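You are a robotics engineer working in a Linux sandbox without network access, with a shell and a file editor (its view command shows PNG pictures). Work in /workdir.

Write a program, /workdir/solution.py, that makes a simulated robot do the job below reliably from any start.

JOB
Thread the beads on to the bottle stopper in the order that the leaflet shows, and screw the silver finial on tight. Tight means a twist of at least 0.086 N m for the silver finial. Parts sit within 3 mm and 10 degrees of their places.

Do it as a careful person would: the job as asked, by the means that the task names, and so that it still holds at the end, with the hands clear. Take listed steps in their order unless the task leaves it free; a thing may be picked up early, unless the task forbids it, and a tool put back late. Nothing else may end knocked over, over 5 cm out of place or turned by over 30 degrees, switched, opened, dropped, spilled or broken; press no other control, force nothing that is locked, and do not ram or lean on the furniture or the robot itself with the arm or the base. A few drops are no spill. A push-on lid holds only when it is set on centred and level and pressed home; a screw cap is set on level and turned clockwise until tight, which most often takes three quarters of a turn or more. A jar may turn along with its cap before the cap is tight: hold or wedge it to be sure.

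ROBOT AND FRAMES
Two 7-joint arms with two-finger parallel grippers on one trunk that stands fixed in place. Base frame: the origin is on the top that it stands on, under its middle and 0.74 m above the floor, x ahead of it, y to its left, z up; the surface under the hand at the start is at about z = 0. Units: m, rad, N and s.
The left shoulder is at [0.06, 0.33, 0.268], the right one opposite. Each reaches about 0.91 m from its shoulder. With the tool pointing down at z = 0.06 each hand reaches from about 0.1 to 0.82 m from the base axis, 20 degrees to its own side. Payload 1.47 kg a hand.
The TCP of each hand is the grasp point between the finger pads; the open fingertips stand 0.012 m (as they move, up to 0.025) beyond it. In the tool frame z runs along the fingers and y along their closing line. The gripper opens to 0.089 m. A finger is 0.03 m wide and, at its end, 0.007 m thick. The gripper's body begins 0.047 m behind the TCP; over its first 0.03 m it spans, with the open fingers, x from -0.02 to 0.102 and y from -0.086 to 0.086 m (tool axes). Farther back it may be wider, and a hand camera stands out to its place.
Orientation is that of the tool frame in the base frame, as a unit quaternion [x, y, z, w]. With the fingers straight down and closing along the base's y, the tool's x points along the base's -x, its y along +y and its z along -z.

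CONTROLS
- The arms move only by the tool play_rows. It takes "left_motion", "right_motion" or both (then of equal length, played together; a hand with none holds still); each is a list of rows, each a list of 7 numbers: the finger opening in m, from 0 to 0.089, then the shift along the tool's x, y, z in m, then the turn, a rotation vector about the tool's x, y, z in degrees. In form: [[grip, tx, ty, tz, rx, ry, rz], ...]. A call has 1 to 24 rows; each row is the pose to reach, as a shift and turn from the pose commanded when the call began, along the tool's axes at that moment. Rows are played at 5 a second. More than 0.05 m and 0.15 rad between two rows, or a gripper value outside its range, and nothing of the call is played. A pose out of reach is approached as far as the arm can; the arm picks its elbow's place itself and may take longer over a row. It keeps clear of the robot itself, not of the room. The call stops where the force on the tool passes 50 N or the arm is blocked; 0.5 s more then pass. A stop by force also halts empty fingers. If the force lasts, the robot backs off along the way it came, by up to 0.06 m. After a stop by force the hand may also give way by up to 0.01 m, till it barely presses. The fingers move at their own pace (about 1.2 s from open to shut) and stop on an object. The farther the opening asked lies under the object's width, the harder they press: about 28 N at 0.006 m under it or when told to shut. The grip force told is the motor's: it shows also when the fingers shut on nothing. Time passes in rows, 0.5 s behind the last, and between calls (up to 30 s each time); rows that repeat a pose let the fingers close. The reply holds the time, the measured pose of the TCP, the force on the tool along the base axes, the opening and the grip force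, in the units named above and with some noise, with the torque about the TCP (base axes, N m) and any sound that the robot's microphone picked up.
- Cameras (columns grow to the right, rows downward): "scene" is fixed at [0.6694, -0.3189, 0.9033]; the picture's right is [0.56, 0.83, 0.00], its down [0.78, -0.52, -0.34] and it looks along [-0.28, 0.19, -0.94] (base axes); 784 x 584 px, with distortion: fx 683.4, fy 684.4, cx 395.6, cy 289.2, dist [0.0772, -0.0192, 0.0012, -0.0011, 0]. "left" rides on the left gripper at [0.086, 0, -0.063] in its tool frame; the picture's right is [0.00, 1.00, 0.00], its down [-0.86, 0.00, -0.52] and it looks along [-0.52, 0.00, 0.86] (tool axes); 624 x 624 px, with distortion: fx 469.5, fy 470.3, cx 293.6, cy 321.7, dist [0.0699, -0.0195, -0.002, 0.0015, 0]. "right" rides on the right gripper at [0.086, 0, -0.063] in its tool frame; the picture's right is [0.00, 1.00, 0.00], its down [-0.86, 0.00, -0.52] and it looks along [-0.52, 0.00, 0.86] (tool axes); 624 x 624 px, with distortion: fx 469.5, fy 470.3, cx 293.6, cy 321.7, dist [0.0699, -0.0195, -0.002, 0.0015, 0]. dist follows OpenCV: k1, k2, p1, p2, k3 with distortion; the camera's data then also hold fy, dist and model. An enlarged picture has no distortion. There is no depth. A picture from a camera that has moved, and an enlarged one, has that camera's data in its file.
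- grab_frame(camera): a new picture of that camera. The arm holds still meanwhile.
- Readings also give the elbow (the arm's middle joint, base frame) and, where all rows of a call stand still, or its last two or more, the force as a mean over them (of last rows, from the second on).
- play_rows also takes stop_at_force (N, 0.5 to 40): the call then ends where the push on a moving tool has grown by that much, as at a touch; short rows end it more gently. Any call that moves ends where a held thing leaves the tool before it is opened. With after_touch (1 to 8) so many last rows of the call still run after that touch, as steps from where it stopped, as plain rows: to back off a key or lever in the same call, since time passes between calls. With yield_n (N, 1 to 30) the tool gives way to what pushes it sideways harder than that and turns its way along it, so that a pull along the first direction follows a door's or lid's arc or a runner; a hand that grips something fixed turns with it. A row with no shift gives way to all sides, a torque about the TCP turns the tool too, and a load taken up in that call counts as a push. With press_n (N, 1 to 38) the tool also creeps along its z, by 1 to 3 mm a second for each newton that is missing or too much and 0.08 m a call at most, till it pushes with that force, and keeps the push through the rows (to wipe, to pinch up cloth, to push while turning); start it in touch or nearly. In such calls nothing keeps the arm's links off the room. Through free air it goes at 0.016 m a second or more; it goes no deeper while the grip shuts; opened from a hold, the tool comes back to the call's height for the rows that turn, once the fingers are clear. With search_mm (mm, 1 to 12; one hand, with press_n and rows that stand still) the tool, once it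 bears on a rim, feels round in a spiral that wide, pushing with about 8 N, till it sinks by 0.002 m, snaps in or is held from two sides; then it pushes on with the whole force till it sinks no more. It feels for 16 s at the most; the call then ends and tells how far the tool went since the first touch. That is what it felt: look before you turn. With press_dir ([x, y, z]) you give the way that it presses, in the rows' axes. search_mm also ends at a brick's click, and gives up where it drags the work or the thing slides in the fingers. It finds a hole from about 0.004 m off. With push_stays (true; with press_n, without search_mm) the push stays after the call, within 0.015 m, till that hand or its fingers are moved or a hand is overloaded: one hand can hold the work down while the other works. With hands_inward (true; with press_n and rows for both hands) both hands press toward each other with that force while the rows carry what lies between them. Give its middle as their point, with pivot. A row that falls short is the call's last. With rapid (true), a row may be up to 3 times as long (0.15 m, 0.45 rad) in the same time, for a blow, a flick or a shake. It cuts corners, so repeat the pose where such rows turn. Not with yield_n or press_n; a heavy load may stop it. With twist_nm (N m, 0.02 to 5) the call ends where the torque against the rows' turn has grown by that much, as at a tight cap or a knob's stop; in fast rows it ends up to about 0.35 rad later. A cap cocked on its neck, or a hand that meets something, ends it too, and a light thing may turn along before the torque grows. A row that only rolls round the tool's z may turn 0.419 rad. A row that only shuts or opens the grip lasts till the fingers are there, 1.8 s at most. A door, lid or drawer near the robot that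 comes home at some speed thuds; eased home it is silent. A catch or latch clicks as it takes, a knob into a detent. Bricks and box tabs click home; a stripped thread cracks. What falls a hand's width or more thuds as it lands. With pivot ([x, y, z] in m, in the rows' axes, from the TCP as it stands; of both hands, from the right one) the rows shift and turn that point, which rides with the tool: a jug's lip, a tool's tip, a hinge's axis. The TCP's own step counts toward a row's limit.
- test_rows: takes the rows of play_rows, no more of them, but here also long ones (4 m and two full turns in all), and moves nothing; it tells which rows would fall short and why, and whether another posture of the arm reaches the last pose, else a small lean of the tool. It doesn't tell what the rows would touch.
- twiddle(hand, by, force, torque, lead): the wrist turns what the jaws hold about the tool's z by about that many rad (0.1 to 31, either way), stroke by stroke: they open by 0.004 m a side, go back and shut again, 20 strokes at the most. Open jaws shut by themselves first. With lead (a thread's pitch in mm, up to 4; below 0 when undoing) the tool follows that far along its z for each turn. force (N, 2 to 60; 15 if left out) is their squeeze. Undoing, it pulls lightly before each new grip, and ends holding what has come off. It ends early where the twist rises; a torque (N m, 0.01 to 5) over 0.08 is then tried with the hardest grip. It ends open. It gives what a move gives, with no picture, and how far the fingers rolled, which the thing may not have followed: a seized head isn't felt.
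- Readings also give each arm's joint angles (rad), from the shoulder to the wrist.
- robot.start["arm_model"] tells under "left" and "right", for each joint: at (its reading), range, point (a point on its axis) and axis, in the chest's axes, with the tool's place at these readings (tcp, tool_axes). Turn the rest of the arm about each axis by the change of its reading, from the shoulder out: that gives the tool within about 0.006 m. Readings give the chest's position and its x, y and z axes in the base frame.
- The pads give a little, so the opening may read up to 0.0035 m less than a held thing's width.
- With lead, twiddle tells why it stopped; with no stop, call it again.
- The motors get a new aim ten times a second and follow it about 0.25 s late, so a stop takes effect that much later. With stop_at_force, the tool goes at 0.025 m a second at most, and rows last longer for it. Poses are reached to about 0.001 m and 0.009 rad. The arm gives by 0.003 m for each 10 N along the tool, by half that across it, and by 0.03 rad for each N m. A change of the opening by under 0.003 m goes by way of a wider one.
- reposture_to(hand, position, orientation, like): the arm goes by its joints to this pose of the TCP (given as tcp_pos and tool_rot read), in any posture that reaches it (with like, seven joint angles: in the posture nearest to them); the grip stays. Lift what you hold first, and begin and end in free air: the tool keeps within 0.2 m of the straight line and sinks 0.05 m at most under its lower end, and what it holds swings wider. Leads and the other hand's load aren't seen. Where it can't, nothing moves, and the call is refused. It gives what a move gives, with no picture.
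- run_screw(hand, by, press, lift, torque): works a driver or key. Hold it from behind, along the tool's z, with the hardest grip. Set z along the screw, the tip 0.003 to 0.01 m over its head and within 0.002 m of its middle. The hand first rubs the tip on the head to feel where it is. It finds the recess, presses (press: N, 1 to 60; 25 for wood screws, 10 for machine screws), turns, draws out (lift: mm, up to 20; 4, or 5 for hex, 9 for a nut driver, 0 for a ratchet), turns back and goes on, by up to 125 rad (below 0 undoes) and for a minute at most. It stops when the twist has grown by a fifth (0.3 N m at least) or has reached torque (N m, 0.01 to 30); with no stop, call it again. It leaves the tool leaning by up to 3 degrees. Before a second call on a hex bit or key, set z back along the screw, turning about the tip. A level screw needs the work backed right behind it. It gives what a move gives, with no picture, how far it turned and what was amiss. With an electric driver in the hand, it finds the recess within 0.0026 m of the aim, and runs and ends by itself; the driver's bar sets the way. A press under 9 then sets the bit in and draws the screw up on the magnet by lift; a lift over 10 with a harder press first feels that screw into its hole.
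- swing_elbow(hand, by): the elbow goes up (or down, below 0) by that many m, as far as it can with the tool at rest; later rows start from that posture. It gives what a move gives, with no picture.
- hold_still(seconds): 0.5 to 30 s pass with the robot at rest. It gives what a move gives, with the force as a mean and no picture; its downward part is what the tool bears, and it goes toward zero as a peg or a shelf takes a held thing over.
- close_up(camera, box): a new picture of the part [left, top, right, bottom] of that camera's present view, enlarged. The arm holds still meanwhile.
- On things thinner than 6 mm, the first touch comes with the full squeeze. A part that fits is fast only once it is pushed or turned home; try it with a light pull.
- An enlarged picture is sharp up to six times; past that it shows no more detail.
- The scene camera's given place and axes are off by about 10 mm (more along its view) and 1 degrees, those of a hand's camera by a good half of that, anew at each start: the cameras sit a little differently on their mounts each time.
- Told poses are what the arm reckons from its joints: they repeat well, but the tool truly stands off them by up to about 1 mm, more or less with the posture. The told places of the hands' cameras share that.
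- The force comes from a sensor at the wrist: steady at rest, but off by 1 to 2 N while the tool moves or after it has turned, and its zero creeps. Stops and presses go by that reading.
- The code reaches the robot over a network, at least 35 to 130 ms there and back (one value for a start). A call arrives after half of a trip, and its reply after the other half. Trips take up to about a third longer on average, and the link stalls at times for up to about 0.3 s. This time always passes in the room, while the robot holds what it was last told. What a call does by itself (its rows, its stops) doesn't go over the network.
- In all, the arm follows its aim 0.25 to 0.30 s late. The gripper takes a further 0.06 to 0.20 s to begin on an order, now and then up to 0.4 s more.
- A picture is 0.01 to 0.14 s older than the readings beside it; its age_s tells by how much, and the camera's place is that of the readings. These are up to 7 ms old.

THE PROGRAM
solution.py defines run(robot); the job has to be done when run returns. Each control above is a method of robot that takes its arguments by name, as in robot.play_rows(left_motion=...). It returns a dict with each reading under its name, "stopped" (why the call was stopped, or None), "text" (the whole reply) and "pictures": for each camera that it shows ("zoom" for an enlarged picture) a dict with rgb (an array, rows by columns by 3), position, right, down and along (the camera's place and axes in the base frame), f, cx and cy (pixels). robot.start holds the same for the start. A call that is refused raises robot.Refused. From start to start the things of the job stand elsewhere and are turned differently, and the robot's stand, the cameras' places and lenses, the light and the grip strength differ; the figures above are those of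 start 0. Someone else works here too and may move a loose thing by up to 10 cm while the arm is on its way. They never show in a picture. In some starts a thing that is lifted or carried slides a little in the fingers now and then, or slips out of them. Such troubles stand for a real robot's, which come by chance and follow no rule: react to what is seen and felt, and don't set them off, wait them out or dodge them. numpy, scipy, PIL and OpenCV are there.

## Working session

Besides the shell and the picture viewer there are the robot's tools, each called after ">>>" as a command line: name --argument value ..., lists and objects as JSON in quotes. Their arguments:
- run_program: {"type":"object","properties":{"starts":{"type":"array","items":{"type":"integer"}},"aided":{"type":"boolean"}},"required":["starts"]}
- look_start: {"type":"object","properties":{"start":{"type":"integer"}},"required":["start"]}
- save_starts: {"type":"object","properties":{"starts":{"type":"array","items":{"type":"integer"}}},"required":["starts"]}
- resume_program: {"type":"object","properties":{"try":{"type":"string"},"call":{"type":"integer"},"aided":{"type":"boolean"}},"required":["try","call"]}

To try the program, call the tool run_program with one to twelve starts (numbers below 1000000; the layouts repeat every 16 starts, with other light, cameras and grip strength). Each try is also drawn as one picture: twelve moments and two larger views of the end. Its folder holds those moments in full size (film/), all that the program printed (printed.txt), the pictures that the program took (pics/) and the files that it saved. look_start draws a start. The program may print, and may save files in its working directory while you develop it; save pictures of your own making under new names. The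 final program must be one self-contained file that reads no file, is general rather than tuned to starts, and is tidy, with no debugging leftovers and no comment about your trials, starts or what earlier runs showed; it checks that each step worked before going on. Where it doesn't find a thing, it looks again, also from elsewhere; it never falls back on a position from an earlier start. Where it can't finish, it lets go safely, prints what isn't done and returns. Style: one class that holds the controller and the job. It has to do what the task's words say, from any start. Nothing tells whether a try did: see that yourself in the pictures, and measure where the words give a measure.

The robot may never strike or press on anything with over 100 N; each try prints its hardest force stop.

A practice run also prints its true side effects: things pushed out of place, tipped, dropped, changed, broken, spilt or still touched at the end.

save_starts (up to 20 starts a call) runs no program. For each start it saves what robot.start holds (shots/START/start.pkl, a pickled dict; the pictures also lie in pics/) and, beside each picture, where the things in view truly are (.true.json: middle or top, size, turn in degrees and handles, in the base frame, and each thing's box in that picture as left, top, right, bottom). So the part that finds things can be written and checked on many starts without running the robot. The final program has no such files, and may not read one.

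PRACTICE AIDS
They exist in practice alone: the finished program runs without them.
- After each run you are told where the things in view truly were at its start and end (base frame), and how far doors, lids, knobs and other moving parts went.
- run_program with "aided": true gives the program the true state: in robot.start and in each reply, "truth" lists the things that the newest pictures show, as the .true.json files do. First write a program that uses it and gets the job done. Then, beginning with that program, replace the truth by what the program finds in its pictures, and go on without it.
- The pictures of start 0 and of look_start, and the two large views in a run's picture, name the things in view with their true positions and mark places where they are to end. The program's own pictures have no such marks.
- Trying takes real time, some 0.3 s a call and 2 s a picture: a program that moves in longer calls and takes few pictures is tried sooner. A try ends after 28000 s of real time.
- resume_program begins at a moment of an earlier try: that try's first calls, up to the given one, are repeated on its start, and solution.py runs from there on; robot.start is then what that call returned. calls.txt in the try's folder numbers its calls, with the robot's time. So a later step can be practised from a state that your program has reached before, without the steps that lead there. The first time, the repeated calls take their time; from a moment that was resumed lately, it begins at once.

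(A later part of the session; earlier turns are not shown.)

```bash
cd /workdir && wc -l src/*.py && cat src/f_job.py
```

```text
   58 src/a_head.py
   67 src/b_shapes.py
  180 src/c_vision.py
  119 src/d_survey.py
  132 src/e_arm.py
  583 src/f_job.py
 1139 total


# ---------------------------------------------------------------- controller and job

# Looks at the stopper that tell a camera's mount error: yaw, pitch, the place in the picture, extra height.
CALIBRATION_LOOKS = [(180, 0, (0, -0.1), 0.08), (180, 0, (0, -0.05), 0), (260, 0, (-0.25, -0.3), 0),
                     (200, 0, (0.28, -0.2), 0), (120, 22, (0, 0.05), 0), (90, 0, (-0.25, -0.1), 0),
                     (30, 0, (0.25, -0.3), 0)]
GOOD_FIT = 0.42
ATTEMPTS = 6
TIGHT, AIMED_TWIST = 0.086, 0.13  # N m
THREAD_PITCH = 0.7 * MM


class StopperBuilder:
    """Drives both arms and does the job."""

    def __init__(self, robot):
        self.robot, self.state = robot, robot.start
        self.arms = [make_arm(robot.start, name) for name in ('left', 'right')]
        self.board, self.leaflet = np.array([0.43, 0.0, 0.0]), np.array([0.26, 0.0, 0.0])
        self.spots = []
        self.stack_top = SHOULDER_TOP
        self.to_do = ['read the leaflet', 'thread the beads', 'screw the finial on']

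    # ------------------------------------------------------------ the job

    def work(self):
        try:
            self.survey(0)
            order = self.read_leaflet()
            self.to_do = [f'thread the {kind}' for kind in order] + ['screw the finial on tight']
            for kind in order:
                self.add(kind)
                self.stack_top += KINDS[kind].height
                self.to_do.pop(0)
            self.fit_finial()
            self.to_do.pop(0)
        except RuntimeError as trouble:
            print(f'Stopped: {trouble}.')
        self.withdraw()
        print('Not done: ' + ', '.join(self.to_do) + '.' if self.to_do else 'Done.')

    def add(self, kind):
        """Gets a part on to the rod, wherever it goes meanwhile."""
        for attempt in range(1, ATTEMPTS + 1):
            try:
                self.pick(*self.find(kind))
                self.thread()
            except RuntimeError as trouble:
                print(f'The {kind}: {trouble}.')
                self.free_hand()
            if self.see_on_stack(kind):
                return
            self.survey(attempt)
        raise RuntimeError(f'the {kind} did not get on to the stopper')

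    def fit_finial(self):
        for _ in range(3):
            self.add(CAP)
            holding = self.hold_stopper()
            self.arm = self.other_arm()
            finial = self.see_on_stack(CAP)
            tight = finial and self.screw(finial.centre)
            self.arm = holding
            self.let_go(0.05)
            if tight:
                return
            if self.see_on_stack(CAP):
                break
            self.survey(1)
        raise RuntimeError('the finial did not come tight')

    def withdraw(self):
        """Leaves both hands empty and clear of the work."""
        for self.arm in (self.arm, self.other_arm()):
            for step in (self.free_hand, self.park):
                try:
                    step()
                except RuntimeError as trouble:
                    print(f'The {self.arm.name} arm: {trouble}.')

    # ------------------------------------------------------------ finding things

    def rod(self, height=0.0):
        return to_base(self.board, np.array([[*HOLDER, height]]))[0]

    def room(self, without=None):
        """What the hands must keep off, without the part at the given place."""
        x, y, _ = self.rod()
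        columns = [(x, y, 0.0345, HOLDER_TOP), (x, y, 0.0137, self.stack_top), (x, y, 0.003, ROD_TOP)]
        columns += [(x, y, 0.004, PEG_TOP) for x, y, _ in to_base(self.board, np.c_[PEGS, PEGS[:, 0]])]
        columns += [(*spot.centre[:2], 0.017, 0.035) for spot in self.spots
                    if without is None or np.linalg.norm((spot.centre - without)[:2]) > 0.015]
        return Record(board=self.board, leaflet=self.leaflet, columns=columns)

    def hidden(self, eye, points):
        return hidden_by(eye, points, self.leaflet, self.rod(), self.stack_top)

    def overview(self, attempt):
        """Two wide views of this arm's side of the table, from other places at each attempt."""
        y = self.arm.side * (0.17, 0.3, 0.06)[attempt % 3]
        looks = [((0.38, y, 0.38), tool(0, 15)), ((0.46, y, 0.39), tool(180, 20))]
        return [self.picture() for position, axes in looks if self.travel(np.array(position), axes)]

    def find_board(self, views):
        board, contrast = locate(views, board_rim, -1, self.board, (0.15, 0.25, 1.57))
        if contrast > 0.015:
            self.board = board
        return contrast > 0.015

    def survey(self, attempt):
        """Finds the board, the leaflet and the loose parts with both hand cameras."""
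        views = []
        for arm in (self.arm, self.other_arm()):
            self.use(arm)
            own = self.overview(attempt)
            if not arm.mount_error.any():
                if not self.find_board(own) and not self.find_board(self.overview(1) + self.overview(2)):
                    raise RuntimeError('the bead board is not to be seen')
                self.calibrate()
                arm.cast = board_colour([remount(view, arm.mount_error) for view in own], self.board)
            for view in own:
                view.cast = arm.cast
            views += own
        self.find_board(views)
        self.leaflet = locate(views, leaflet_rim, 1, self.leaflet, (0.12, 0.2, 0.5))[0]
        self.find_stand(tool(self.arm.side * 135))
        self.spots = spot_parts(views, self.hidden)

    def calibrate(self):
        """Learns how the hand's camera sits on its mount by looking at the holder from all round."""
        sightings, holder = [], np.r_[self.board[:2], HOLDER_TOP]
        for yaw, pitch, place, extra in CALIBRATION_LOOKS:
            if self.look_at(holder, tool(self.arm.side * yaw, pitch), place, extra):
                reach = 0.02 if sightings else 0.05
                view = self.zoom(holder, 0.04 + reach)
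                stand = fit_stand(view, holder, reach, depth_error=0.021)
                if stand.score > GOOD_FIT:
                    sightings.append((view, project(view, stand.centre)))
                    self.arm.mount_error, holder = solve_mount(sightings, holder)
        if len(sightings) < 5:
            raise RuntimeError('the stopper is not to be seen')
        self.set_holder(holder)

    def set_holder(self, holder):
        if from_base(self.board, holder)[0] > 0:
            self.board[2] += np.pi
        self.board[:2] += (holder - self.rod())[:2]

    def see_stand(self, reach):
        """Measures where the stopper stands now, as the board under it is loose; tells whether it was seen."""
        holder = self.rod(HOLDER_TOP)
        view = self.zoom(holder, 0.04 + reach)
        stand = fit_stand(view, holder, reach)
        if stand.score > GOOD_FIT:
            self.set_holder(on_level(view, project(view, stand.centre), HOLDER_TOP))
        return stand.score > GOOD_FIT

    def find_stand(self, axes):
        for attempt, reach in enumerate((0.012, 0.04, 0.04)):
            if self.look_at(self.rod(HOLDER_TOP), axes, (0, -0.1)) and self.see_stand(reach):
                return
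            self.find_board(self.overview(2 + attempt))
            axes = tool(self.arm.side * (200 - 140 * attempt))
        raise RuntimeError('the stopper is not to be seen')

    def read_leaflet(self):
        views = []
        for across in (0.03, -0.08, 0.12):
            target = to_base(self.leaflet, np.array([[across, STEP_ICONS[0, 1]]]) @ LEAFLET_FACE)[0]
            if self.look_at(target, tool(180, -28), (0, 0), 0.12):
                views.append(self.picture())
                order = read_steps(views, self.leaflet)
                if order and abs(SHOULDER_TOP + sum(KINDS[kind].height for kind in order) - THREAD_FOOT) < 0.004:
                    print('The leaflet shows: ' + ', '.join(order) + '.')
                    return order
        raise RuntimeError('the leaflet could not be read')

    def find(self, kind):
        """A loose part of this kind and its pose; of two alike, the one nearer to the stopper."""
        label, tried = min(list(KINDS).index(kind), PALE), []
        for _ in range(4):
            spots = [spot for spot in self.spots if spot.label == label
                     and all(np.linalg.norm(spot.centre - place) > 0.012 for place in tried)]
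            if not spots:
                break
            if label == PALE:
                spot = min(spots, key=lambda s: np.linalg.norm(s.colour - KINDS[kind].colour) - 0.3 * s.strength)
            else:
                spot = min(spots, key=lambda s: np.linalg.norm(s.centre - self.rod()) + (s.strength < 0.4))
            tried.append(spot.centre)
            part = self.inspect(kind, spot)
            if part:
                return kind, part
        raise RuntimeError('not found')

    def inspect(self, kind, spot):
        """Looks at a spot closely from three sides; the pose of the part there, or None if it is not of this kind."""
        self.use(self.arms[int(spot.centre[1] < 0)])
        close, wide = [], []
        rim = spot.centre + grid((0.014, 0.014), (0.014, 0.014), (0, 1)) * [1, 1, 0]
        for yaws in ((180, 0, 165, 195), (120, 300, 135, 105), (60, 240, 45, 225)):
            for axes in (tool(self.arm.side * yaw) for yaw in yaws):
                eye = self.lookout(spot.centre, axes, (0, 0.05)) + axes @ self.arm.eye
                if self.hidden(eye, rim).mean() < 0.3 and self.look_at(spot.centre, axes, (0, 0.05)):
                    close.append(self.zoom(spot.centre, 0.03))
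                    wide.append(self.picture())
                    break
        if len(close) < 2:
            return None
        self.spots = [old for old in self.spots if np.linalg.norm(old.centre - spot.centre) > 0.12] + [
            new for new in spot_parts(wide, self.hidden) if np.linalg.norm(new.centre - spot.centre) <= 0.12]
        offsets = grid((0.01, MM), (0.01, MM), (0.012, MM))
        parts = {rival: fit(close, KINDS[rival].shape, spot.centre, attitudes(180 if rival == CAP else 90), offsets)
                 for rival in (list(KINDS)[PALE:] if spot.label == PALE else [kind])}
        part = max(parts.values(), key=lambda pose: pose.score)
        coloured = any(new.label == spot.label and np.linalg.norm((new.centre - part.centre)[:2]) < 0.012
                       for new in self.spots)
        return part if part is parts[kind] and part.score > GOOD_FIT and coloured else None

    def see_on_stack(self, kind):
        """The part's pose if it is seen to sit on top of the stack, else None."""
        shape, height = KINDS[kind].shape, KINDS[kind].height
        for yaws in ((135, 50), (190, 265)):
            self.find_stand(tool(self.arm.side * yaws[0]))
            place = self.rod(self.stack_top + height / 2 + (0.002 if kind == CAP else 0))
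            views = [self.zoom(place, 0.028)]
            if self.look_at(place, tool(self.arm.side * yaws[1]), (0, 0.05)):
                views.append(self.zoom(place, 0.028))
            part = fit(views, shape, place, [np.eye(3)], grid((0.002, MM), (0.002, MM), (0.004, MM)),
                       belief(place, UP, (0.002, 0.002, 0.004), 2))
            if part.score > GOOD_FIT and np.linalg.norm(part.centre - place) < 0.0045:
                return part
        return None

    # ------------------------------------------------------------ picking and threading

    def pick(self, kind, part):
        room, shape = self.room(without=part.centre), KINDS[kind].shape
        arm, grasp = self.choose_grasp(plan_grasps(room, kind, part))
        self.use(arm)
        if not self.travel(overhead(grasp.position, grasp.axes), grasp.axes):
            raise RuntimeError('no way there')
        self.set_fingers(2 * shape.radius + PLAY)
        guard = {'stop_at_force': 6} if grasp.free < 0.007 else {}
        self.glide(grasp.position + 0.045 * UP, grasp.axes, **guard)
        seen = fit([self.zoom(part.centre, 0.028)], shape, part.centre, [part.axes], grid((0.004, MM), (0.004, MM), (0, 1)),
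                   belief(part.centre, part.axis, (0.003, 0.003, 0.0003), 2))
        if seen.score < 0.8 * GOOD_FIT or np.linalg.norm(seen.centre - part.centre) > 0.005:
            raise RuntimeError('no longer where it was')
        position = grasp.position + (seen.centre - part.centre) * [1, 1, 0]
        self.glide(position + 0.035 * UP, grasp.axes)
        self.glide(position + 0.005 * UP, grasp.axes, stop_at_force=5)
        if self.touch(position, grasp.axes) and np.linalg.norm(self.pose()[0] - position) > 0.002:
            raise RuntimeError('the fingers met something')
        self.set_fingers(2 * shape.radius - 0.009)
        arm.grip = grasp.grip
        self.check_grip()
        self.spots = [spot for spot in self.spots if np.linalg.norm((spot.centre - part.centre)[:2]) > 0.015]

    def choose_grasp(self, grasps):
        """The best of the grasps that an arm reaches, and that arm."""
        for grasp in grasps[:60]:
            for arm in (self.arm, self.other_arm()):
                ends = (grasp.position, overhead(grasp.position, grasp.axes))
                low, high = (posture(arm, self.leaflet, position, grasp.axes) for position in ends)
                if low is not None and high is not None and abs(low - high).max() < 1.2:
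                    return arm, grasp
        raise RuntimeError('no room to take hold of it')

    def check_grip(self):
        width = 2 * KINDS[self.arm.grip.kind].shape.radius
        if not width - 0.006 < self.reading('finger_gap') < width + 0.004:
            raise RuntimeError('not between the fingers')

    def measure_grip(self):
        """Sees how the held part lies in the fingers; tells by how much its rim has moved since the last look."""
        self.check_grip()
        old, (position, axes) = self.arm.grip, self.pose()
        view = self.zoom(position + axes @ old.centre, 0.028)
        position, axes = self.pose()
        centre, axis = position + axes @ old.centre, axes @ old.axis
        candidates = [turn(axes @ np.radians([roll, pitch, 0])) @ between(UP, axis)
                      for pitch in range(-60, 61, 10) for roll in (-10, 0, 10)]
        sideways = between(view.axes[:, 2], unit(centre - view.position)) @ view.axes
        part = fit([view], KINDS[old.kind].shape, centre, candidates, grid((0.003, MM / 2), (0.012, MM / 2), (0, 1)) @ sideways.T,
                   belief(centre, axis, (0.003, 0.003, 0.003), 20))
        if part.score < 0.8 * GOOD_FIT:
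            raise RuntimeError('not to be made out in the fingers')
        self.arm.grip = make_grip(old.kind, (part.centre - position) @ axes, part.axis @ axes)
        return np.linalg.norm(part.centre - centre) + 0.012 * np.linalg.norm(part.axis - axis)

    def upright(self, yaw, centre):
        """The tool's pose that stands the held part upright with its middle there."""
        grip = self.arm.grip
        axes = tool(yaw, grip.lean)
        axes = between(axes @ grip.axis, UP) @ axes
        return centre - axes @ grip.centre, axes

    def over_tip(self, position, axes):
        """This pose at the height where the hand and the held part just pass over the rod."""
        grip = self.arm.grip
        lowest = min((hand_points(0.02, 0.02) @ axes[2]).min(), axes[2] @ grip.centre - KINDS[grip.kind].height / 2)
        return np.r_[position[:2], ROD_TOP + 0.011 - lowest], axes

    def threading_yaw(self):
        """The nearest yaw at which the arm can hold the part upright along the rod."""
        axes, hand = self.arm.axes, hand_points(0.02, 0.04)
        now = np.degrees(np.arctan2(-axes[0, 1], axes[1, 1]))
        for yaw in now + np.array(sorted(range(-160, 161, 20), key=abs)) if -65 < self.arm.grip.lean < 100 else ():
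            poses = [self.upright(yaw, self.rod(height)) for height in (0.105, 0.19)]
            postures = [posture(self.arm, self.leaflet, *pose) for pose in poses]
            if (all(joints is not None and abs(joints - self.reading('joint angles')).max() < 3 for joints in postures)
                    and off_leaflet(self.leaflet, poses[0][0] + hand @ poses[0][1].T) > 0.03):
                return yaw
        raise RuntimeError('it has to be set down and taken anew')

    def carry(self):
        """Takes the held part to just over the rod's tip, upright; returns the tool's yaw there."""
        yaw = self.threading_yaw()
        position, axes = self.pose()
        hover = self.over_tip(*self.upright(yaw, self.rod()))
        lifted = self.over_tip(position, axes)[0] + 0.012 * UP * (abs(axes - hover[1]).max() > 0.2)
        self.glide(*hover, via=[(lifted, axes)] if position[2] < lifted[2] - 0.02 else [])
        return yaw

    def thread(self):
        """Lowers the held part over the rod's tip and lets it go there."""
        kind = self.arm.grip.kind
        yaw = self.carry()
        if not self.see_stand(0.006):
            self.find_stand(tool(yaw, np.clip(self.arm.grip.lean, -15, 45)))
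            yaw = self.carry()
        tip, sidesteps = self.rod(ROD_TOP + KINDS[kind].height / 2), [0, 0, 1.5 * MM, -1.5 * MM]
        for _ in range(8):
            if self.measure_grip() < 0.004:
                aim = tip + sidesteps.pop(0) * tool(yaw)[:, 0]
                self.glide(*self.upright(yaw, aim + 0.003 * UP))
                blocked = self.touch(*self.upright(yaw, aim - 0.009 * UP))
                position, axes = self.pose()
                if (tip - position - axes @ self.arm.grip.centre)[2] > (0.002 if kind == CAP else 0.005):
                    if not blocked:
                        self.lower_on_rod(yaw, aim)
                    return self.let_go(2 * KINDS[kind].shape.radius + PLAY)
                self.glide(*self.over_tip(position, axes))
            if not sidesteps:
                break
            yaw = self.carry()
        raise RuntimeError('it does not go on to the rod')

    def lower_on_rod(self, yaw, tip):
        """Takes the bead down until the fingers near the stack or the rod nears the palm."""
        position, axes = self.upright(yaw, tip)
        lowest = (position + np.array([[0.015, 0, FINGERTIP], [-0.015, 0, FINGERTIP]]) @ axes.T)[:, 2].min()
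        bottom = min(lowest, ROD_TOP)
        drop = min(bottom - self.stack_top - 0.003, tip[2] - ROD_TOP + 0.052)
        if drop > 0.011:
            self.touch(position - drop * UP, axes, pace=0.004)

    def free_hand(self):
        """Ends with open fingers over everything; what they still hold is set down first."""
        if self.arm.grip:
            try:
                self.call('hold_still', seconds=1.0)
                if self.reading('finger_gap') > 2 * KINDS[self.arm.grip.kind].shape.radius - 0.007:
                    self.put_down()
            except RuntimeError as trouble:
                print(f'Setting down: {trouble}.')
        self.let_go(max(self.arm.opening, 0.04))

    def put_down(self):
        """Lowers the held part on to a free place, as upright as the hand can turn it."""
        grip = self.arm.grip
        room, pitch = self.room(), np.clip(grip.lean, -30, 50)
        axes = tool(self.arm.side * (110 if pitch > 0 else 250), pitch)
        hand = (hand_points(0.02, 0.04) - grip.centre) @ axes.T
        places = np.array([0.44, self.arm.side * 0.17, 0.009]) + grid((0.06, 0.02), (0.12, 0.02), (0, 1))
        places = [place for place in places if headroom(room, place + grid((0.02, 0.02), (0.02, 0.02), (0, 1)))
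                  == headroom(room, place[None])]
        place = max(places, key=lambda at: min(clearance(room, at + hand), clearance(room, at[None]) - 0.03))
        position = place - axes @ grip.centre
        if self.travel(overhead(position, axes), axes):
            self.glide(position + 0.028 * UP, axes)
            self.touch(position - 0.006 * UP, axes, pace=0.0015)

    # ------------------------------------------------------------ screwing

    def hold_stopper(self):
        """Takes hold of the stopper's shoulder from the side, so that it cannot turn along; returns that arm."""
        for arm in self.arms[::-1]:
            self.use(arm)
            self.find_stand(tool(arm.side * 135))
            room = self.room()
            for axes in (tool(arm.side * yaw, 87) for yaw in (75, 90, 60, 105, 120)):
                position = self.rod(0.077) - 0.015 * axes[:, 2]
                start = position - 0.07 * axes[:, 2]
                hand = hand_points(0.05, 0.05) @ axes.T
                if (min(clearance(room, at + hand) for at in (position, start)) > 0
                        and posture(arm, self.leaflet, position, axes) is not None and self.travel(overhead(start, axes), axes)):
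                    self.set_fingers(0.05)
                    self.glide(start + 0.02 * UP, axes)
                    self.glide(start, axes, stop_at_force=6)
                    self.glide(position, axes, stop_at_force=6)
                    self.set_fingers(0.012)
                    if abs(self.reading('finger_gap') - 2 * STAND.radii[3]) > 0.005:
                        raise RuntimeError('the stopper is not between the fingers')
                    return arm
        raise RuntimeError('no room to hold the stopper')

    def screw(self, centre):
        """Runs the finial down with a light grip, then tightens it with a firm one; tells whether it is tight."""
        axes, width = tool(self.arm.side * 135 + 132), 2 * FINIAL.radius
        position = centre + (FINGERTIP - 6 * MM) * UP
        if not self.travel(overhead(position, axes), axes):
            raise RuntimeError('no way to the finial')
        self.set_fingers(width + PLAY)
        self.glide(position + 0.025 * UP, axes)
        self.glide(position, axes, stop_at_force=5)
        twist = 0.0
        for _ in range(14):
            twist = self.stroke(264, width - 0.006, axes)
            if twist is None or twist > 0.045:
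                break
        for _ in range(12):
            if twist is None or twist > AIMED_TWIST:
                break
            twist = self.stroke(24, width - 0.016, axes)
        self.let_go(width + PLAY)
        finial = self.see_on_stack(CAP)
        return twist and twist > 1.15 * TIGHT and finial and centre[2] - finial.centre[2] > 0.002

    def stroke(self, degrees, squeeze, axes):
        """Turns the finial clockwise and takes the open fingers back; the twist that it bore, None if it is gone."""
        self.set_fingers(squeeze)
        if self.reading('finger_gap') < 2 * FINIAL.radius - 0.0045:
            return None
        self.roll(degrees, press_n=3)
        loaded = self.reading('moment')[2]
        self.set_fingers(2 * FINIAL.radius + PLAY)
        twist = abs(loaded - self.reading('moment')[2])
        self.roll(-degrees)
        return twist

    # ------------------------------------------------------------ moving the working arm

    def call(self, control, **arguments):
        try:
            reply = getattr(self.robot, control)(**arguments)
        except self.robot.Refused as refusal:
            raise RuntimeError(f'{control} was refused: {refusal}') from refusal
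        if 'left_tcp_pos' in reply:
            self.state = reply
            for arm in self.arms:
                arm.position = np.array(reply[arm.name + '_tcp_pos'])
                arm.axes = Rotation.from_quat(reply[arm.name + '_tool_rot']).as_matrix()
        return reply

    def reading(self, name):
        return np.array(self.state[f'{self.arm.name}_{name}'])

    def pose(self):
        return self.arm.position, self.arm.axes

    def other_arm(self):
        return self.arms[self.arm is self.arms[0]]

    def use(self, arm):
        """Makes this the working arm and has the other one wait out of its way."""
        self.arm = self.arms[arm is self.arms[0]]
        self.park()
        self.arm = arm

    def park(self):
        if not self.arm.parked and not self.travel(np.array([0.46, self.arm.side * 0.42, 0.38]), tool(180)):
            raise RuntimeError('no way to the waiting place')
        self.arm.parked = True

    def play(self, rows, **options):
        """Plays rows of (shift, turn in degrees); the reason why they stopped early, if they did."""
        self.arm.parked = False
        motion = [[float(value) for value in (self.arm.opening, *row)] for row in rows]
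        return self.call('play_rows', **{self.arm.name + '_motion': motion}, **options)['stopped']

    def set_fingers(self, opening):
        if opening != self.arm.opening:
            self.arm.opening = opening
            self.play([np.zeros(6)])

    def let_go(self, opening):
        self.arm.grip = None
        self.set_fingers(opening)
        self.rise()

    def roll(self, degrees, **options):
        count = int(np.ceil(abs(degrees) / 24))
        stopped = self.play([(0, 0, 0, 0, 0, degrees * (i + 1) / count) for i in range(count)], **options)
        if stopped:
            raise RuntimeError(f'the wrist was stopped ({stopped})')

    def follow(self, poses, pace, **options):
        """Moves the tool straight from pose to pose, by pace a row; the reason why it stopped early, if it did."""
        path = [self.pose()]
        for position, axes in poses:
            here, now = path[-1]
            spin = turn_of(now.T @ axes)
            count = int(max(np.linalg.norm(position - here) / pace, np.linalg.norm(spin) / 0.09)) + 1
            shares = np.arange(1, count + 1) / count
            for share in shares if options else np.sin(shares * np.pi / 2) ** 2:
                path.append((here + share * (position - here), now @ turn(share * spin)))
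        for first in range(0, len(path) - 1, 24):
            here, now = path[first]
            stopped = self.play([np.r_[(position - here) @ now, np.degrees(turn_of(now.T @ axes))]
                                 for position, axes in path[first + 1:first + 25]], **options)
            if stopped:
                return stopped
        return None

    def glide(self, position, axes, via=(), **options):
        stopped = self.follow([*via, (position, axes)], 0.005 if options else 0.03, **options)
        if stopped or np.linalg.norm(self.arm.position - position) > 0.005:
            raise RuntimeError(stopped or 'the hand did not get there')

    def touch(self, position, axes, pace=MM):
        """Creeps toward a pose; tells whether a light touch ended that early."""
        return bool(self.follow([(position, axes)], pace, stop_at_force=4))

    def rise(self, height=0.0):
        position, axes = self.pose()
        height = max(height, travel_height(axes))
        if position[2] < height - 0.01:
            self.glide(np.r_[position[:2], height], axes)

    def travel(self, position, axes):
        """Goes over everything to a pose in free air; tells whether there was a way."""
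        joints = posture(self.arm, self.leaflet, position, axes)
        if joints is None:
            return False
        self.rise(travel_height(axes))
        self.arm.parked = False
        try:
            reply = self.call('reposture_to', hand=self.arm.name, position=position.tolist(), like=joints.tolist(),
                              orientation=Rotation.from_matrix(axes).as_quat().tolist())
        except RuntimeError:
            return False
        if reply['stopped']:
            raise RuntimeError(f'the arm was stopped ({reply["stopped"]})')
        return True

    # ------------------------------------------------------------ the working arm's camera

    def lookout(self, target, axes, place, extra=0.0):
        """The TCP's position at travel height from which the target shows at this place in the picture."""
        ray, eye = axes @ self.arm.eye_axes @ [*place, 1], axes @ self.arm.eye
        return target + ray * (travel_height(axes) + extra + eye[2] - target[2]) / ray[2] - eye

    def look_at(self, target, axes, place, extra=0.0):
        position = self.lookout(target, axes, place, extra)
        hand = position + hand_points(0.02, self.arm.opening) @ axes.T
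        return clearance(self.room(), hand) > 0.025 and self.travel(position, axes)

    def picture(self):
        view = make_view(self.call('grab_frame', camera=self.arm.name)['pictures'][self.arm.name], self.arm.mount_error)
        view.cast = self.arm.cast
        return view

    def zoom(self, target, half_width):
        """An enlarged view of the target and this much around it."""
        arm, (position, axes) = self.arm, self.pose()
        camera = Record(told=(position + axes @ arm.eye, axes @ arm.eye_axes), f=arm.f, centre=arm.centre)
        remount(camera, arm.mount_error)
        half = np.clip(arm.f * half_width / ((target - camera.position) @ camera.axes[:, 2]), arm.size / 12, arm.size / 3)
        middle = np.clip(project(camera, target), half, arm.size - half)
        reply = self.call('close_up', camera=arm.name, box=[*(middle - half).tolist(), *(middle + half).tolist()])
        view = make_view(reply['pictures']['zoom'], arm.mount_error)
        arm.axes = view.told[1] @ arm.eye_axes.T
        arm.position = view.told[0] - arm.axes @ arm.eye
        return view


def run(robot):
    StopperBuilder(robot).work()
```

```bash
cd /workdir && cat src/a_head.py src/b_shapes.py src/e_arm.py
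```

```text
"""Threads beads on to a bottle stopper in the leaflet's order and screws the finial on tight."""
from types import SimpleNamespace as Record

import cv2
import numpy as np
from scipy.optimize import least_squares
from scipy.spatial.transform import Rotation

MM = 0.001
UP = np.array([0.0, 0.0, 1.0])
DOWN = np.diag([-1.0, 1.0, -1.0])


# ---------------------------------------------------------------- geometry

def unit(v):
    return v / np.maximum(np.linalg.norm(v, axis=-1, keepdims=True), 1e-12)


def turn(vector):
    return Rotation.from_rotvec(vector).as_matrix()


def turn_of(matrix):
    return Rotation.from_matrix(matrix).as_rotvec()


def about(axis, degrees):
    return turn(np.eye(3)['xyz'.index(axis)] * np.radians(degrees))


def tool(yaw, pitch=0.0):
    """Tool axes: fingers down, camera on the robot's side at yaw 0; pitch raises the camera."""
    return about('z', yaw) @ DOWN @ about('y', pitch)


def between(a, b):
    """The least turn that takes direction a to direction b."""
    axis = np.cross(a, b)
    if np.linalg.norm(axis) < 1e-9:
        axis = np.cross(a, [0.8, 0.6, 0.0])
    return turn(unit(axis) * np.arccos(np.clip(a @ b, -1, 1)))


def angle(a, b):
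    return np.degrees(np.arccos(np.clip(a @ b, -1, 1)))


def grid(*spans):
    """All points of a box about the origin; each span is (half width, step)."""
    ticks = [step * np.arange(-round(half / step), round(half / step) + 1) for half, step in spans]
    return np.stack(np.meshgrid(*ticks, indexing='ij'), -1).reshape(-1, len(spans))


def attitudes(max_tilt):
    """Axes of a turned part, about 10 degrees apart, leaning by up to max_tilt."""
    return [about('z', azimuth) @ about('y', tilt) for tilt in range(0, max_tilt + 1, 10)
            for azimuth in np.linspace(0, 360, max(1, round(36 * np.sin(np.radians(tilt)))), endpoint=False)]


# ---------------------------------------------------------------- shapes

def lathe(profile, sides=36, smooth=False, pace=1.5):
    """Edge model of a turned shape from its (radius, height) profile in mm, bottom to top."""
    radius, height = np.array(profile, float).T * MM
    phase = np.arange(sides) * 2 * np.pi / sides
    corner = np.stack([np.outer(radius, np.cos(phase)), np.outer(radius, np.sin(phase)),
                       np.outer(height, np.ones(sides))], -1)
    beside = np.roll(corner, -1, axis=1)
    face = unit(np.cross(beside[1:] - corner[:-1], corner[1:] - beside[:-1]))
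    last = len(profile) - 2
    edges = [(corner[k], beside[k], face[k - 1], face[k], not smooth or k in (1, last)) for k in range(1, last + 1)]
    edges += [(corner[k], corner[k + 1], np.roll(face[k], 1, axis=0), face[k], sides <= 12)
              for k in range(last + 1) if height[k + 1] != height[k]]
    rows = []
    for a, b, one, other, crease in edges:
        count = int(np.ceil(np.linalg.norm(b[0] - a[0]) / (pace * MM)))
        rows += [np.column_stack([a + (b - a) * (i + 0.5) / count, (b - a) / count, one, other, np.full(sides, crease)])
                 for i in range(count)]
    rows = np.vstack(rows)
    return Record(point=rows[:, :3], step=rows[:, 3:6], one=rows[:, 6:9], other=rows[:, 9:12], crease=rows[:, 12] > 0,
                  radii=radius, heights=height, radius=radius.max(), height=np.ptp(height), sides=sides)


def bead(upper_half, **options):
    return lathe([(r, -z) for r, z in upper_half[::-1]] + upper_half, **options)


SPACER = bead([(10.5, 3.8), (9.7, 5.0), (3.85, 5.0), (0, 5.0)])
DRUM = bead([(13.5, 5.5), (11.5, 7.6), (3.8, 7.6), (0, 7.6)])
FACETED = bead([(13.0, 5.0), (7.5, 11.0), (3.85, 11.0), (0, 11.0)], sides=12)
PEARL = bead([(12.1 * np.cos(a), 11.75 * np.sin(a)) for a in np.linspace(0.1, 1.25, 7)] + [(0, 11.15)], smooth=True)
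FINIAL = lathe([(0, -12.8), (3.4, -12.8), (8.6, -12.8), (8.6, -10.6), (12.5, -6.7), (12.5, 4.3), (10.5, 9.3),
                (5.95, 12.8), (0, 12.8)])
STAND = lathe([(34.1, -50), (34.1, -49.5), (34.1, 0), (13.35, 0), (13.35, 10.9), (0, 13)], sides=48, pace=3)


# ---------------------------------------------------------------- the kit

# A colour is (log red/green, log blue/green), less that of the board.
KINDS = {
    'gold spacer': Record(shape=SPACER, colour=(0.04, -0.65), height=10 * MM),
    'teal faceted bead': Record(shape=FACETED, colour=(-1.2, 0.3), height=22 * MM),
    'purple faceted bead': Record(shape=FACETED, colour=(0.23, 1.03), height=22 * MM),
    'red pearl': Record(shape=PEARL, colour=(0.96, 0.3), height=21 * MM),
    'pink drum': Record(shape=DRUM, colour=(0.39, 0.53), height=15 * MM),
    'white pearl': Record(shape=PEARL, colour=(-0.15, 0.22), height=21 * MM),
    'silver finial': Record(shape=FINIAL, colour=(-0.18, 0.27), height=26 * MM),
}
CAP = 'silver finial'
BACKDROPS = [(0.0, 0.0), (-0.10, 0.08), (-0.16, 0.13), (0.07, -0.07)]  # board, table, floor, holder
PALETTE = np.array([kind.colour for kind in KINDS.values()] + BACKDROPS, np.float32)
PALE, FLOOR = list(KINDS).index('white pearl'), len(KINDS) + 2

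# Heights over the table.
BOARD_TOP, PEG_TOP, HOLDER_TOP, SHOULDER_TOP, THREAD_FOOT, ROD_TOP = 0.008, 0.018, 0.058, 0.072, 0.150, 0.158
# Places in the board's frame, about its middle.
BOARD_HALF = np.array([0.10, 0.21])
HOLDER = np.array([-0.03, 0.0])
PEGS = np.array([(-0.005, -0.175), (-0.005, -0.115), (-0.005, 0.115),
                 (0.05, -0.145), (0.05, -0.085), (0.05, 0.085), (0.05, 0.145)])
# The leaflet's frame stands at the middle of its foot; its face is measured across and up the slope.
LEAFLET_HALF, LEAFLET_TOP = 0.21, 0.266
LEAFLET_FACE = np.array([[0.0, 1.0, 0.0], [-0.5, 0.0, 0.866]])
STEP_ICONS = np.array([(-0.136 + 0.0808 * (step % 5), 0.2625 - 0.1325 * (step // 5)) for step in range(1, 6)])


# ---------------------------------------------------------------- arms and grasps

FINGERTIP = 0.0245  # beyond the TCP, with the fingers about a bead apart
BITE = 0.009  # how far the fingertips reach past a part's middle, where the ground lets them
PLAY = 0.009  # how much wider than a part the fingers open


def make_arm(start, name):
    model, camera = start['arm_model'][name], start['pictures'][name]
    axes = Rotation.from_quat(start[name + '_tool_rot']).as_matrix()
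    chest = np.array(start['chest position'])
    return Record(name=name, side=1 if name == 'left' else -1, home=np.array(model['at']),
                  limits=np.array(model['range']), points=chest + model['point'], lines=unit(np.array(model['axis'])),
                  tcp=chest + model['tcp'], tool=Rotation.from_matrix(np.array(model['tool_axes']).T).as_matrix(),
                  eye=(np.array(camera['position']) - start[name + '_tcp_pos']) @ axes,
                  eye_axes=axes.T @ camera_axes(camera),
                  f=camera['f'], centre=np.array([camera['cx'], camera['cy']]), size=len(camera['rgb']),
                  position=np.array(start[name + '_tcp_pos']), axes=axes,
                  mount_error=np.zeros(6), cast=np.zeros(2), opening=0.089, parked=False, grip=None)


def forward(arm, joints):
    """The tool's pose, and a point on each joint's axis with its direction."""
    axes, shift, points, lines = np.eye(3), np.zeros(3), [], []
    for point, line, step in zip(arm.points, arm.lines, turn(arm.lines * (joints - arm.home)[:, None])):
        points.append(axes @ point + shift)
        lines.append(axes @ line)
        axes, shift = axes @ step, shift + axes @ (point - step @ point)
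    return axes @ arm.tcp + shift, axes @ arm.tool, np.array(points), np.array(lines)


def posture(arm, leaflet, position, axes):
    """Joint angles for this pose, or None. The shoulder stays turned inward, which keeps it off the leaflet."""
    wrist = position - 0.2 * axes[:, 2] - arm.points[0]
    heading = -arm.side * np.arctan2(wrist[1], wrist[0])
    for shoulder in max(heading, 0.6) + np.array([0.0, -0.3, 0.4, 0.8]):
        joints = np.array([shoulder, 0.1, heading - shoulder, 1.8, 0.0, 1.5, 0.0])
        _, now, _, lines = forward(arm, joints)
        joints[6] = turn_of(between(axes[:, 2], now[:, 2]) @ axes @ now.T) @ lines[6]
        for _ in range(25):
            here, now, points, lines = forward(arm, joints)
            error = np.r_[position - here, 0.3 * turn_of(axes @ now.T)]
            if np.linalg.norm(error) < 0.5 * MM:
                joints[6] = (joints[6] + np.pi) % (2 * np.pi) - np.pi
                within = np.all(joints > arm.limits[:, 0] + 0.12) and np.all(joints < arm.limits[:, 1] - 0.12)
                if within and joints[3] > 0.7 and off_leaflet(leaflet, np.linspace(points[3], points[5], 8)) > 0.06:
                    return joints
                break
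            jacobian = np.vstack([np.cross(lines, here - points).T, 0.3 * lines.T])[:, 1:]
            step = np.linalg.solve(jacobian.T @ jacobian + 1e-4 * np.eye(6), jacobian.T @ error)
            joints[1:] += step * min(1, 0.4 / abs(step).max())
    return None


def travel_height(axes):
    """From this height on, a hand with these axes passes over the stopper."""
    return 0.255 + 0.065 * np.hypot(*axes[:2, 2])


def overhead(position, axes):
    return np.r_[position[:2], max(position[2], travel_height(axes))]


def hand_points(width, opening):
    """Points that fill the hand, in the tool's frame, with all that the fingers sweep while they close on width."""
    shut, wide, tip = width / 2 / MM, opening / 2 / MM, FINGERTIP / MM
    blocks = [  # x, y and z ranges and the spacing, in mm; each block is mirrored in y
        (-15, 15, shut, wide + 7, -12, tip, 4), (-8, 8, wide, wide + 12, -15, tip - 9, 5),  # finger
        (-15, 15, 0, wide + 18, -47, -12, 8), (-7, 7, wide, wide + 33, -38, -22, 8),  # links
        (-7, 7, wide + 30, wide + 50, -80, -38, 10),
        (-25, 25, 0, 52, -85, -47, 12), (-35, 35, 0, 50, -145, -85, 12), (-57, -32, 0, 16, -122, -86, 9),  # body
        (72, 110, 0, 14, -104, -64, 13), (30, 80, 0, 6, -120, -85, 9),  # camera and bracket
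        (-40, 40, 0, 50, -270, -145, 27)]  # wrist
    points = np.vstack([np.stack(np.meshgrid(*(np.linspace(low, high, 2 + int((high - low) / block[6]))
                                               for low, high in np.reshape(block[:6], (3, 2)))), -1).reshape(-1, 3)
                        for block in blocks]) * MM
    return np.vstack([points, points * [1, -1, 1]])


def headroom(room, points):
    """The least height of these points over the table or the board."""
    over_board = (abs(from_base(room.board, points)[:, :2]) < BOARD_HALF + 0.003).all(1)
    return (points[:, 2] - BOARD_TOP * over_board).min()


def off_leaflet(leaflet, points):
    local = from_base(leaflet, points)
    return np.max([local @ np.cross(*LEAFLET_FACE), abs(local[:, 1]) - LEAFLET_HALF, local[:, 2] - LEAFLET_TOP], 0).min()


def clearance(room, points):
    """The least distance from these points to the leaflet and to the upright cylinders that stand for all else."""
    least = off_leaflet(room.leaflet, points)
    for x, y, radius, top in room.columns:
        low = points[points[:, 2] < top + 0.07]
        least = np.maximum(np.hypot(low[:, 0] - x, low[:, 1] - y) - radius, low[:, 2] - top).min(initial=least)
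    return least


def make_grip(kind, centre, axis):
    """How a part lies in the tool's frame; lean is the tool's pitch that stands it upright."""
    lean = np.degrees(np.arctan2(axis[0], -axis[2]))
    if kind != CAP and not -70 < lean <= 110:
        return make_grip(kind, centre, -axis)
    return Record(kind=kind, centre=centre, axis=axis, lean=lean)


def plan_grasps(room, kind, part):
    """Ways to pinch the part across its axis without touching anything else, best first."""
    width = 2 * KINDS[kind].shape.radius
    points, grasps = hand_points(width, width + PLAY), []
    for yaw in np.degrees(np.arctan2(part.axis[1], part.axis[0])) + np.arange(0, 360, 15):
        skew = abs(tool(yaw)[:, 1] @ part.axis)
        for pitch in (0, 6, -6, 12, -12, 20, -20, 30, -30, 38, -38, 47, 58) if skew < 0.15 else ():
            axes = tool(yaw, pitch)
            turned = points @ axes.T
            for offset in (0, 4 * MM, -4 * MM, 8 * MM, -8 * MM):
                position = part.centre - axes @ [offset, 0, FINGERTIP - BITE]
                position[2] += max(0, 1.7 * MM - headroom(room, position + turned))
                grip = make_grip(kind, (part.centre - position) @ axes, part.axis @ axes)
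                aside, bite = abs(grip.centre[0]) / MM, (FINGERTIP - grip.centre[2]) / MM
                if bite < 0.8 or aside > 10:
                    continue
                free = min(clearance(room, position + turned) / MM, 8)
                cost = (-free + 3 * max(2.5 - free, 0) + 0.15 * aside + 0.2 * max(5 - bite, 0) ** 2 - 0.1 * bite + 10 * skew
                        + (pitch / 40) ** 2 + min((grip.lean / (40 if grip.lean > 0 else 30)) ** 2, 12)
                        + 0.2 * (1 - axes[0, 0]))
                if free > -2:
                    grasps.append(Record(position=position, axes=axes, grip=grip, free=free * MM, cost=cost))
    return sorted(grasps, key=lambda grasp: grasp.cost)
```

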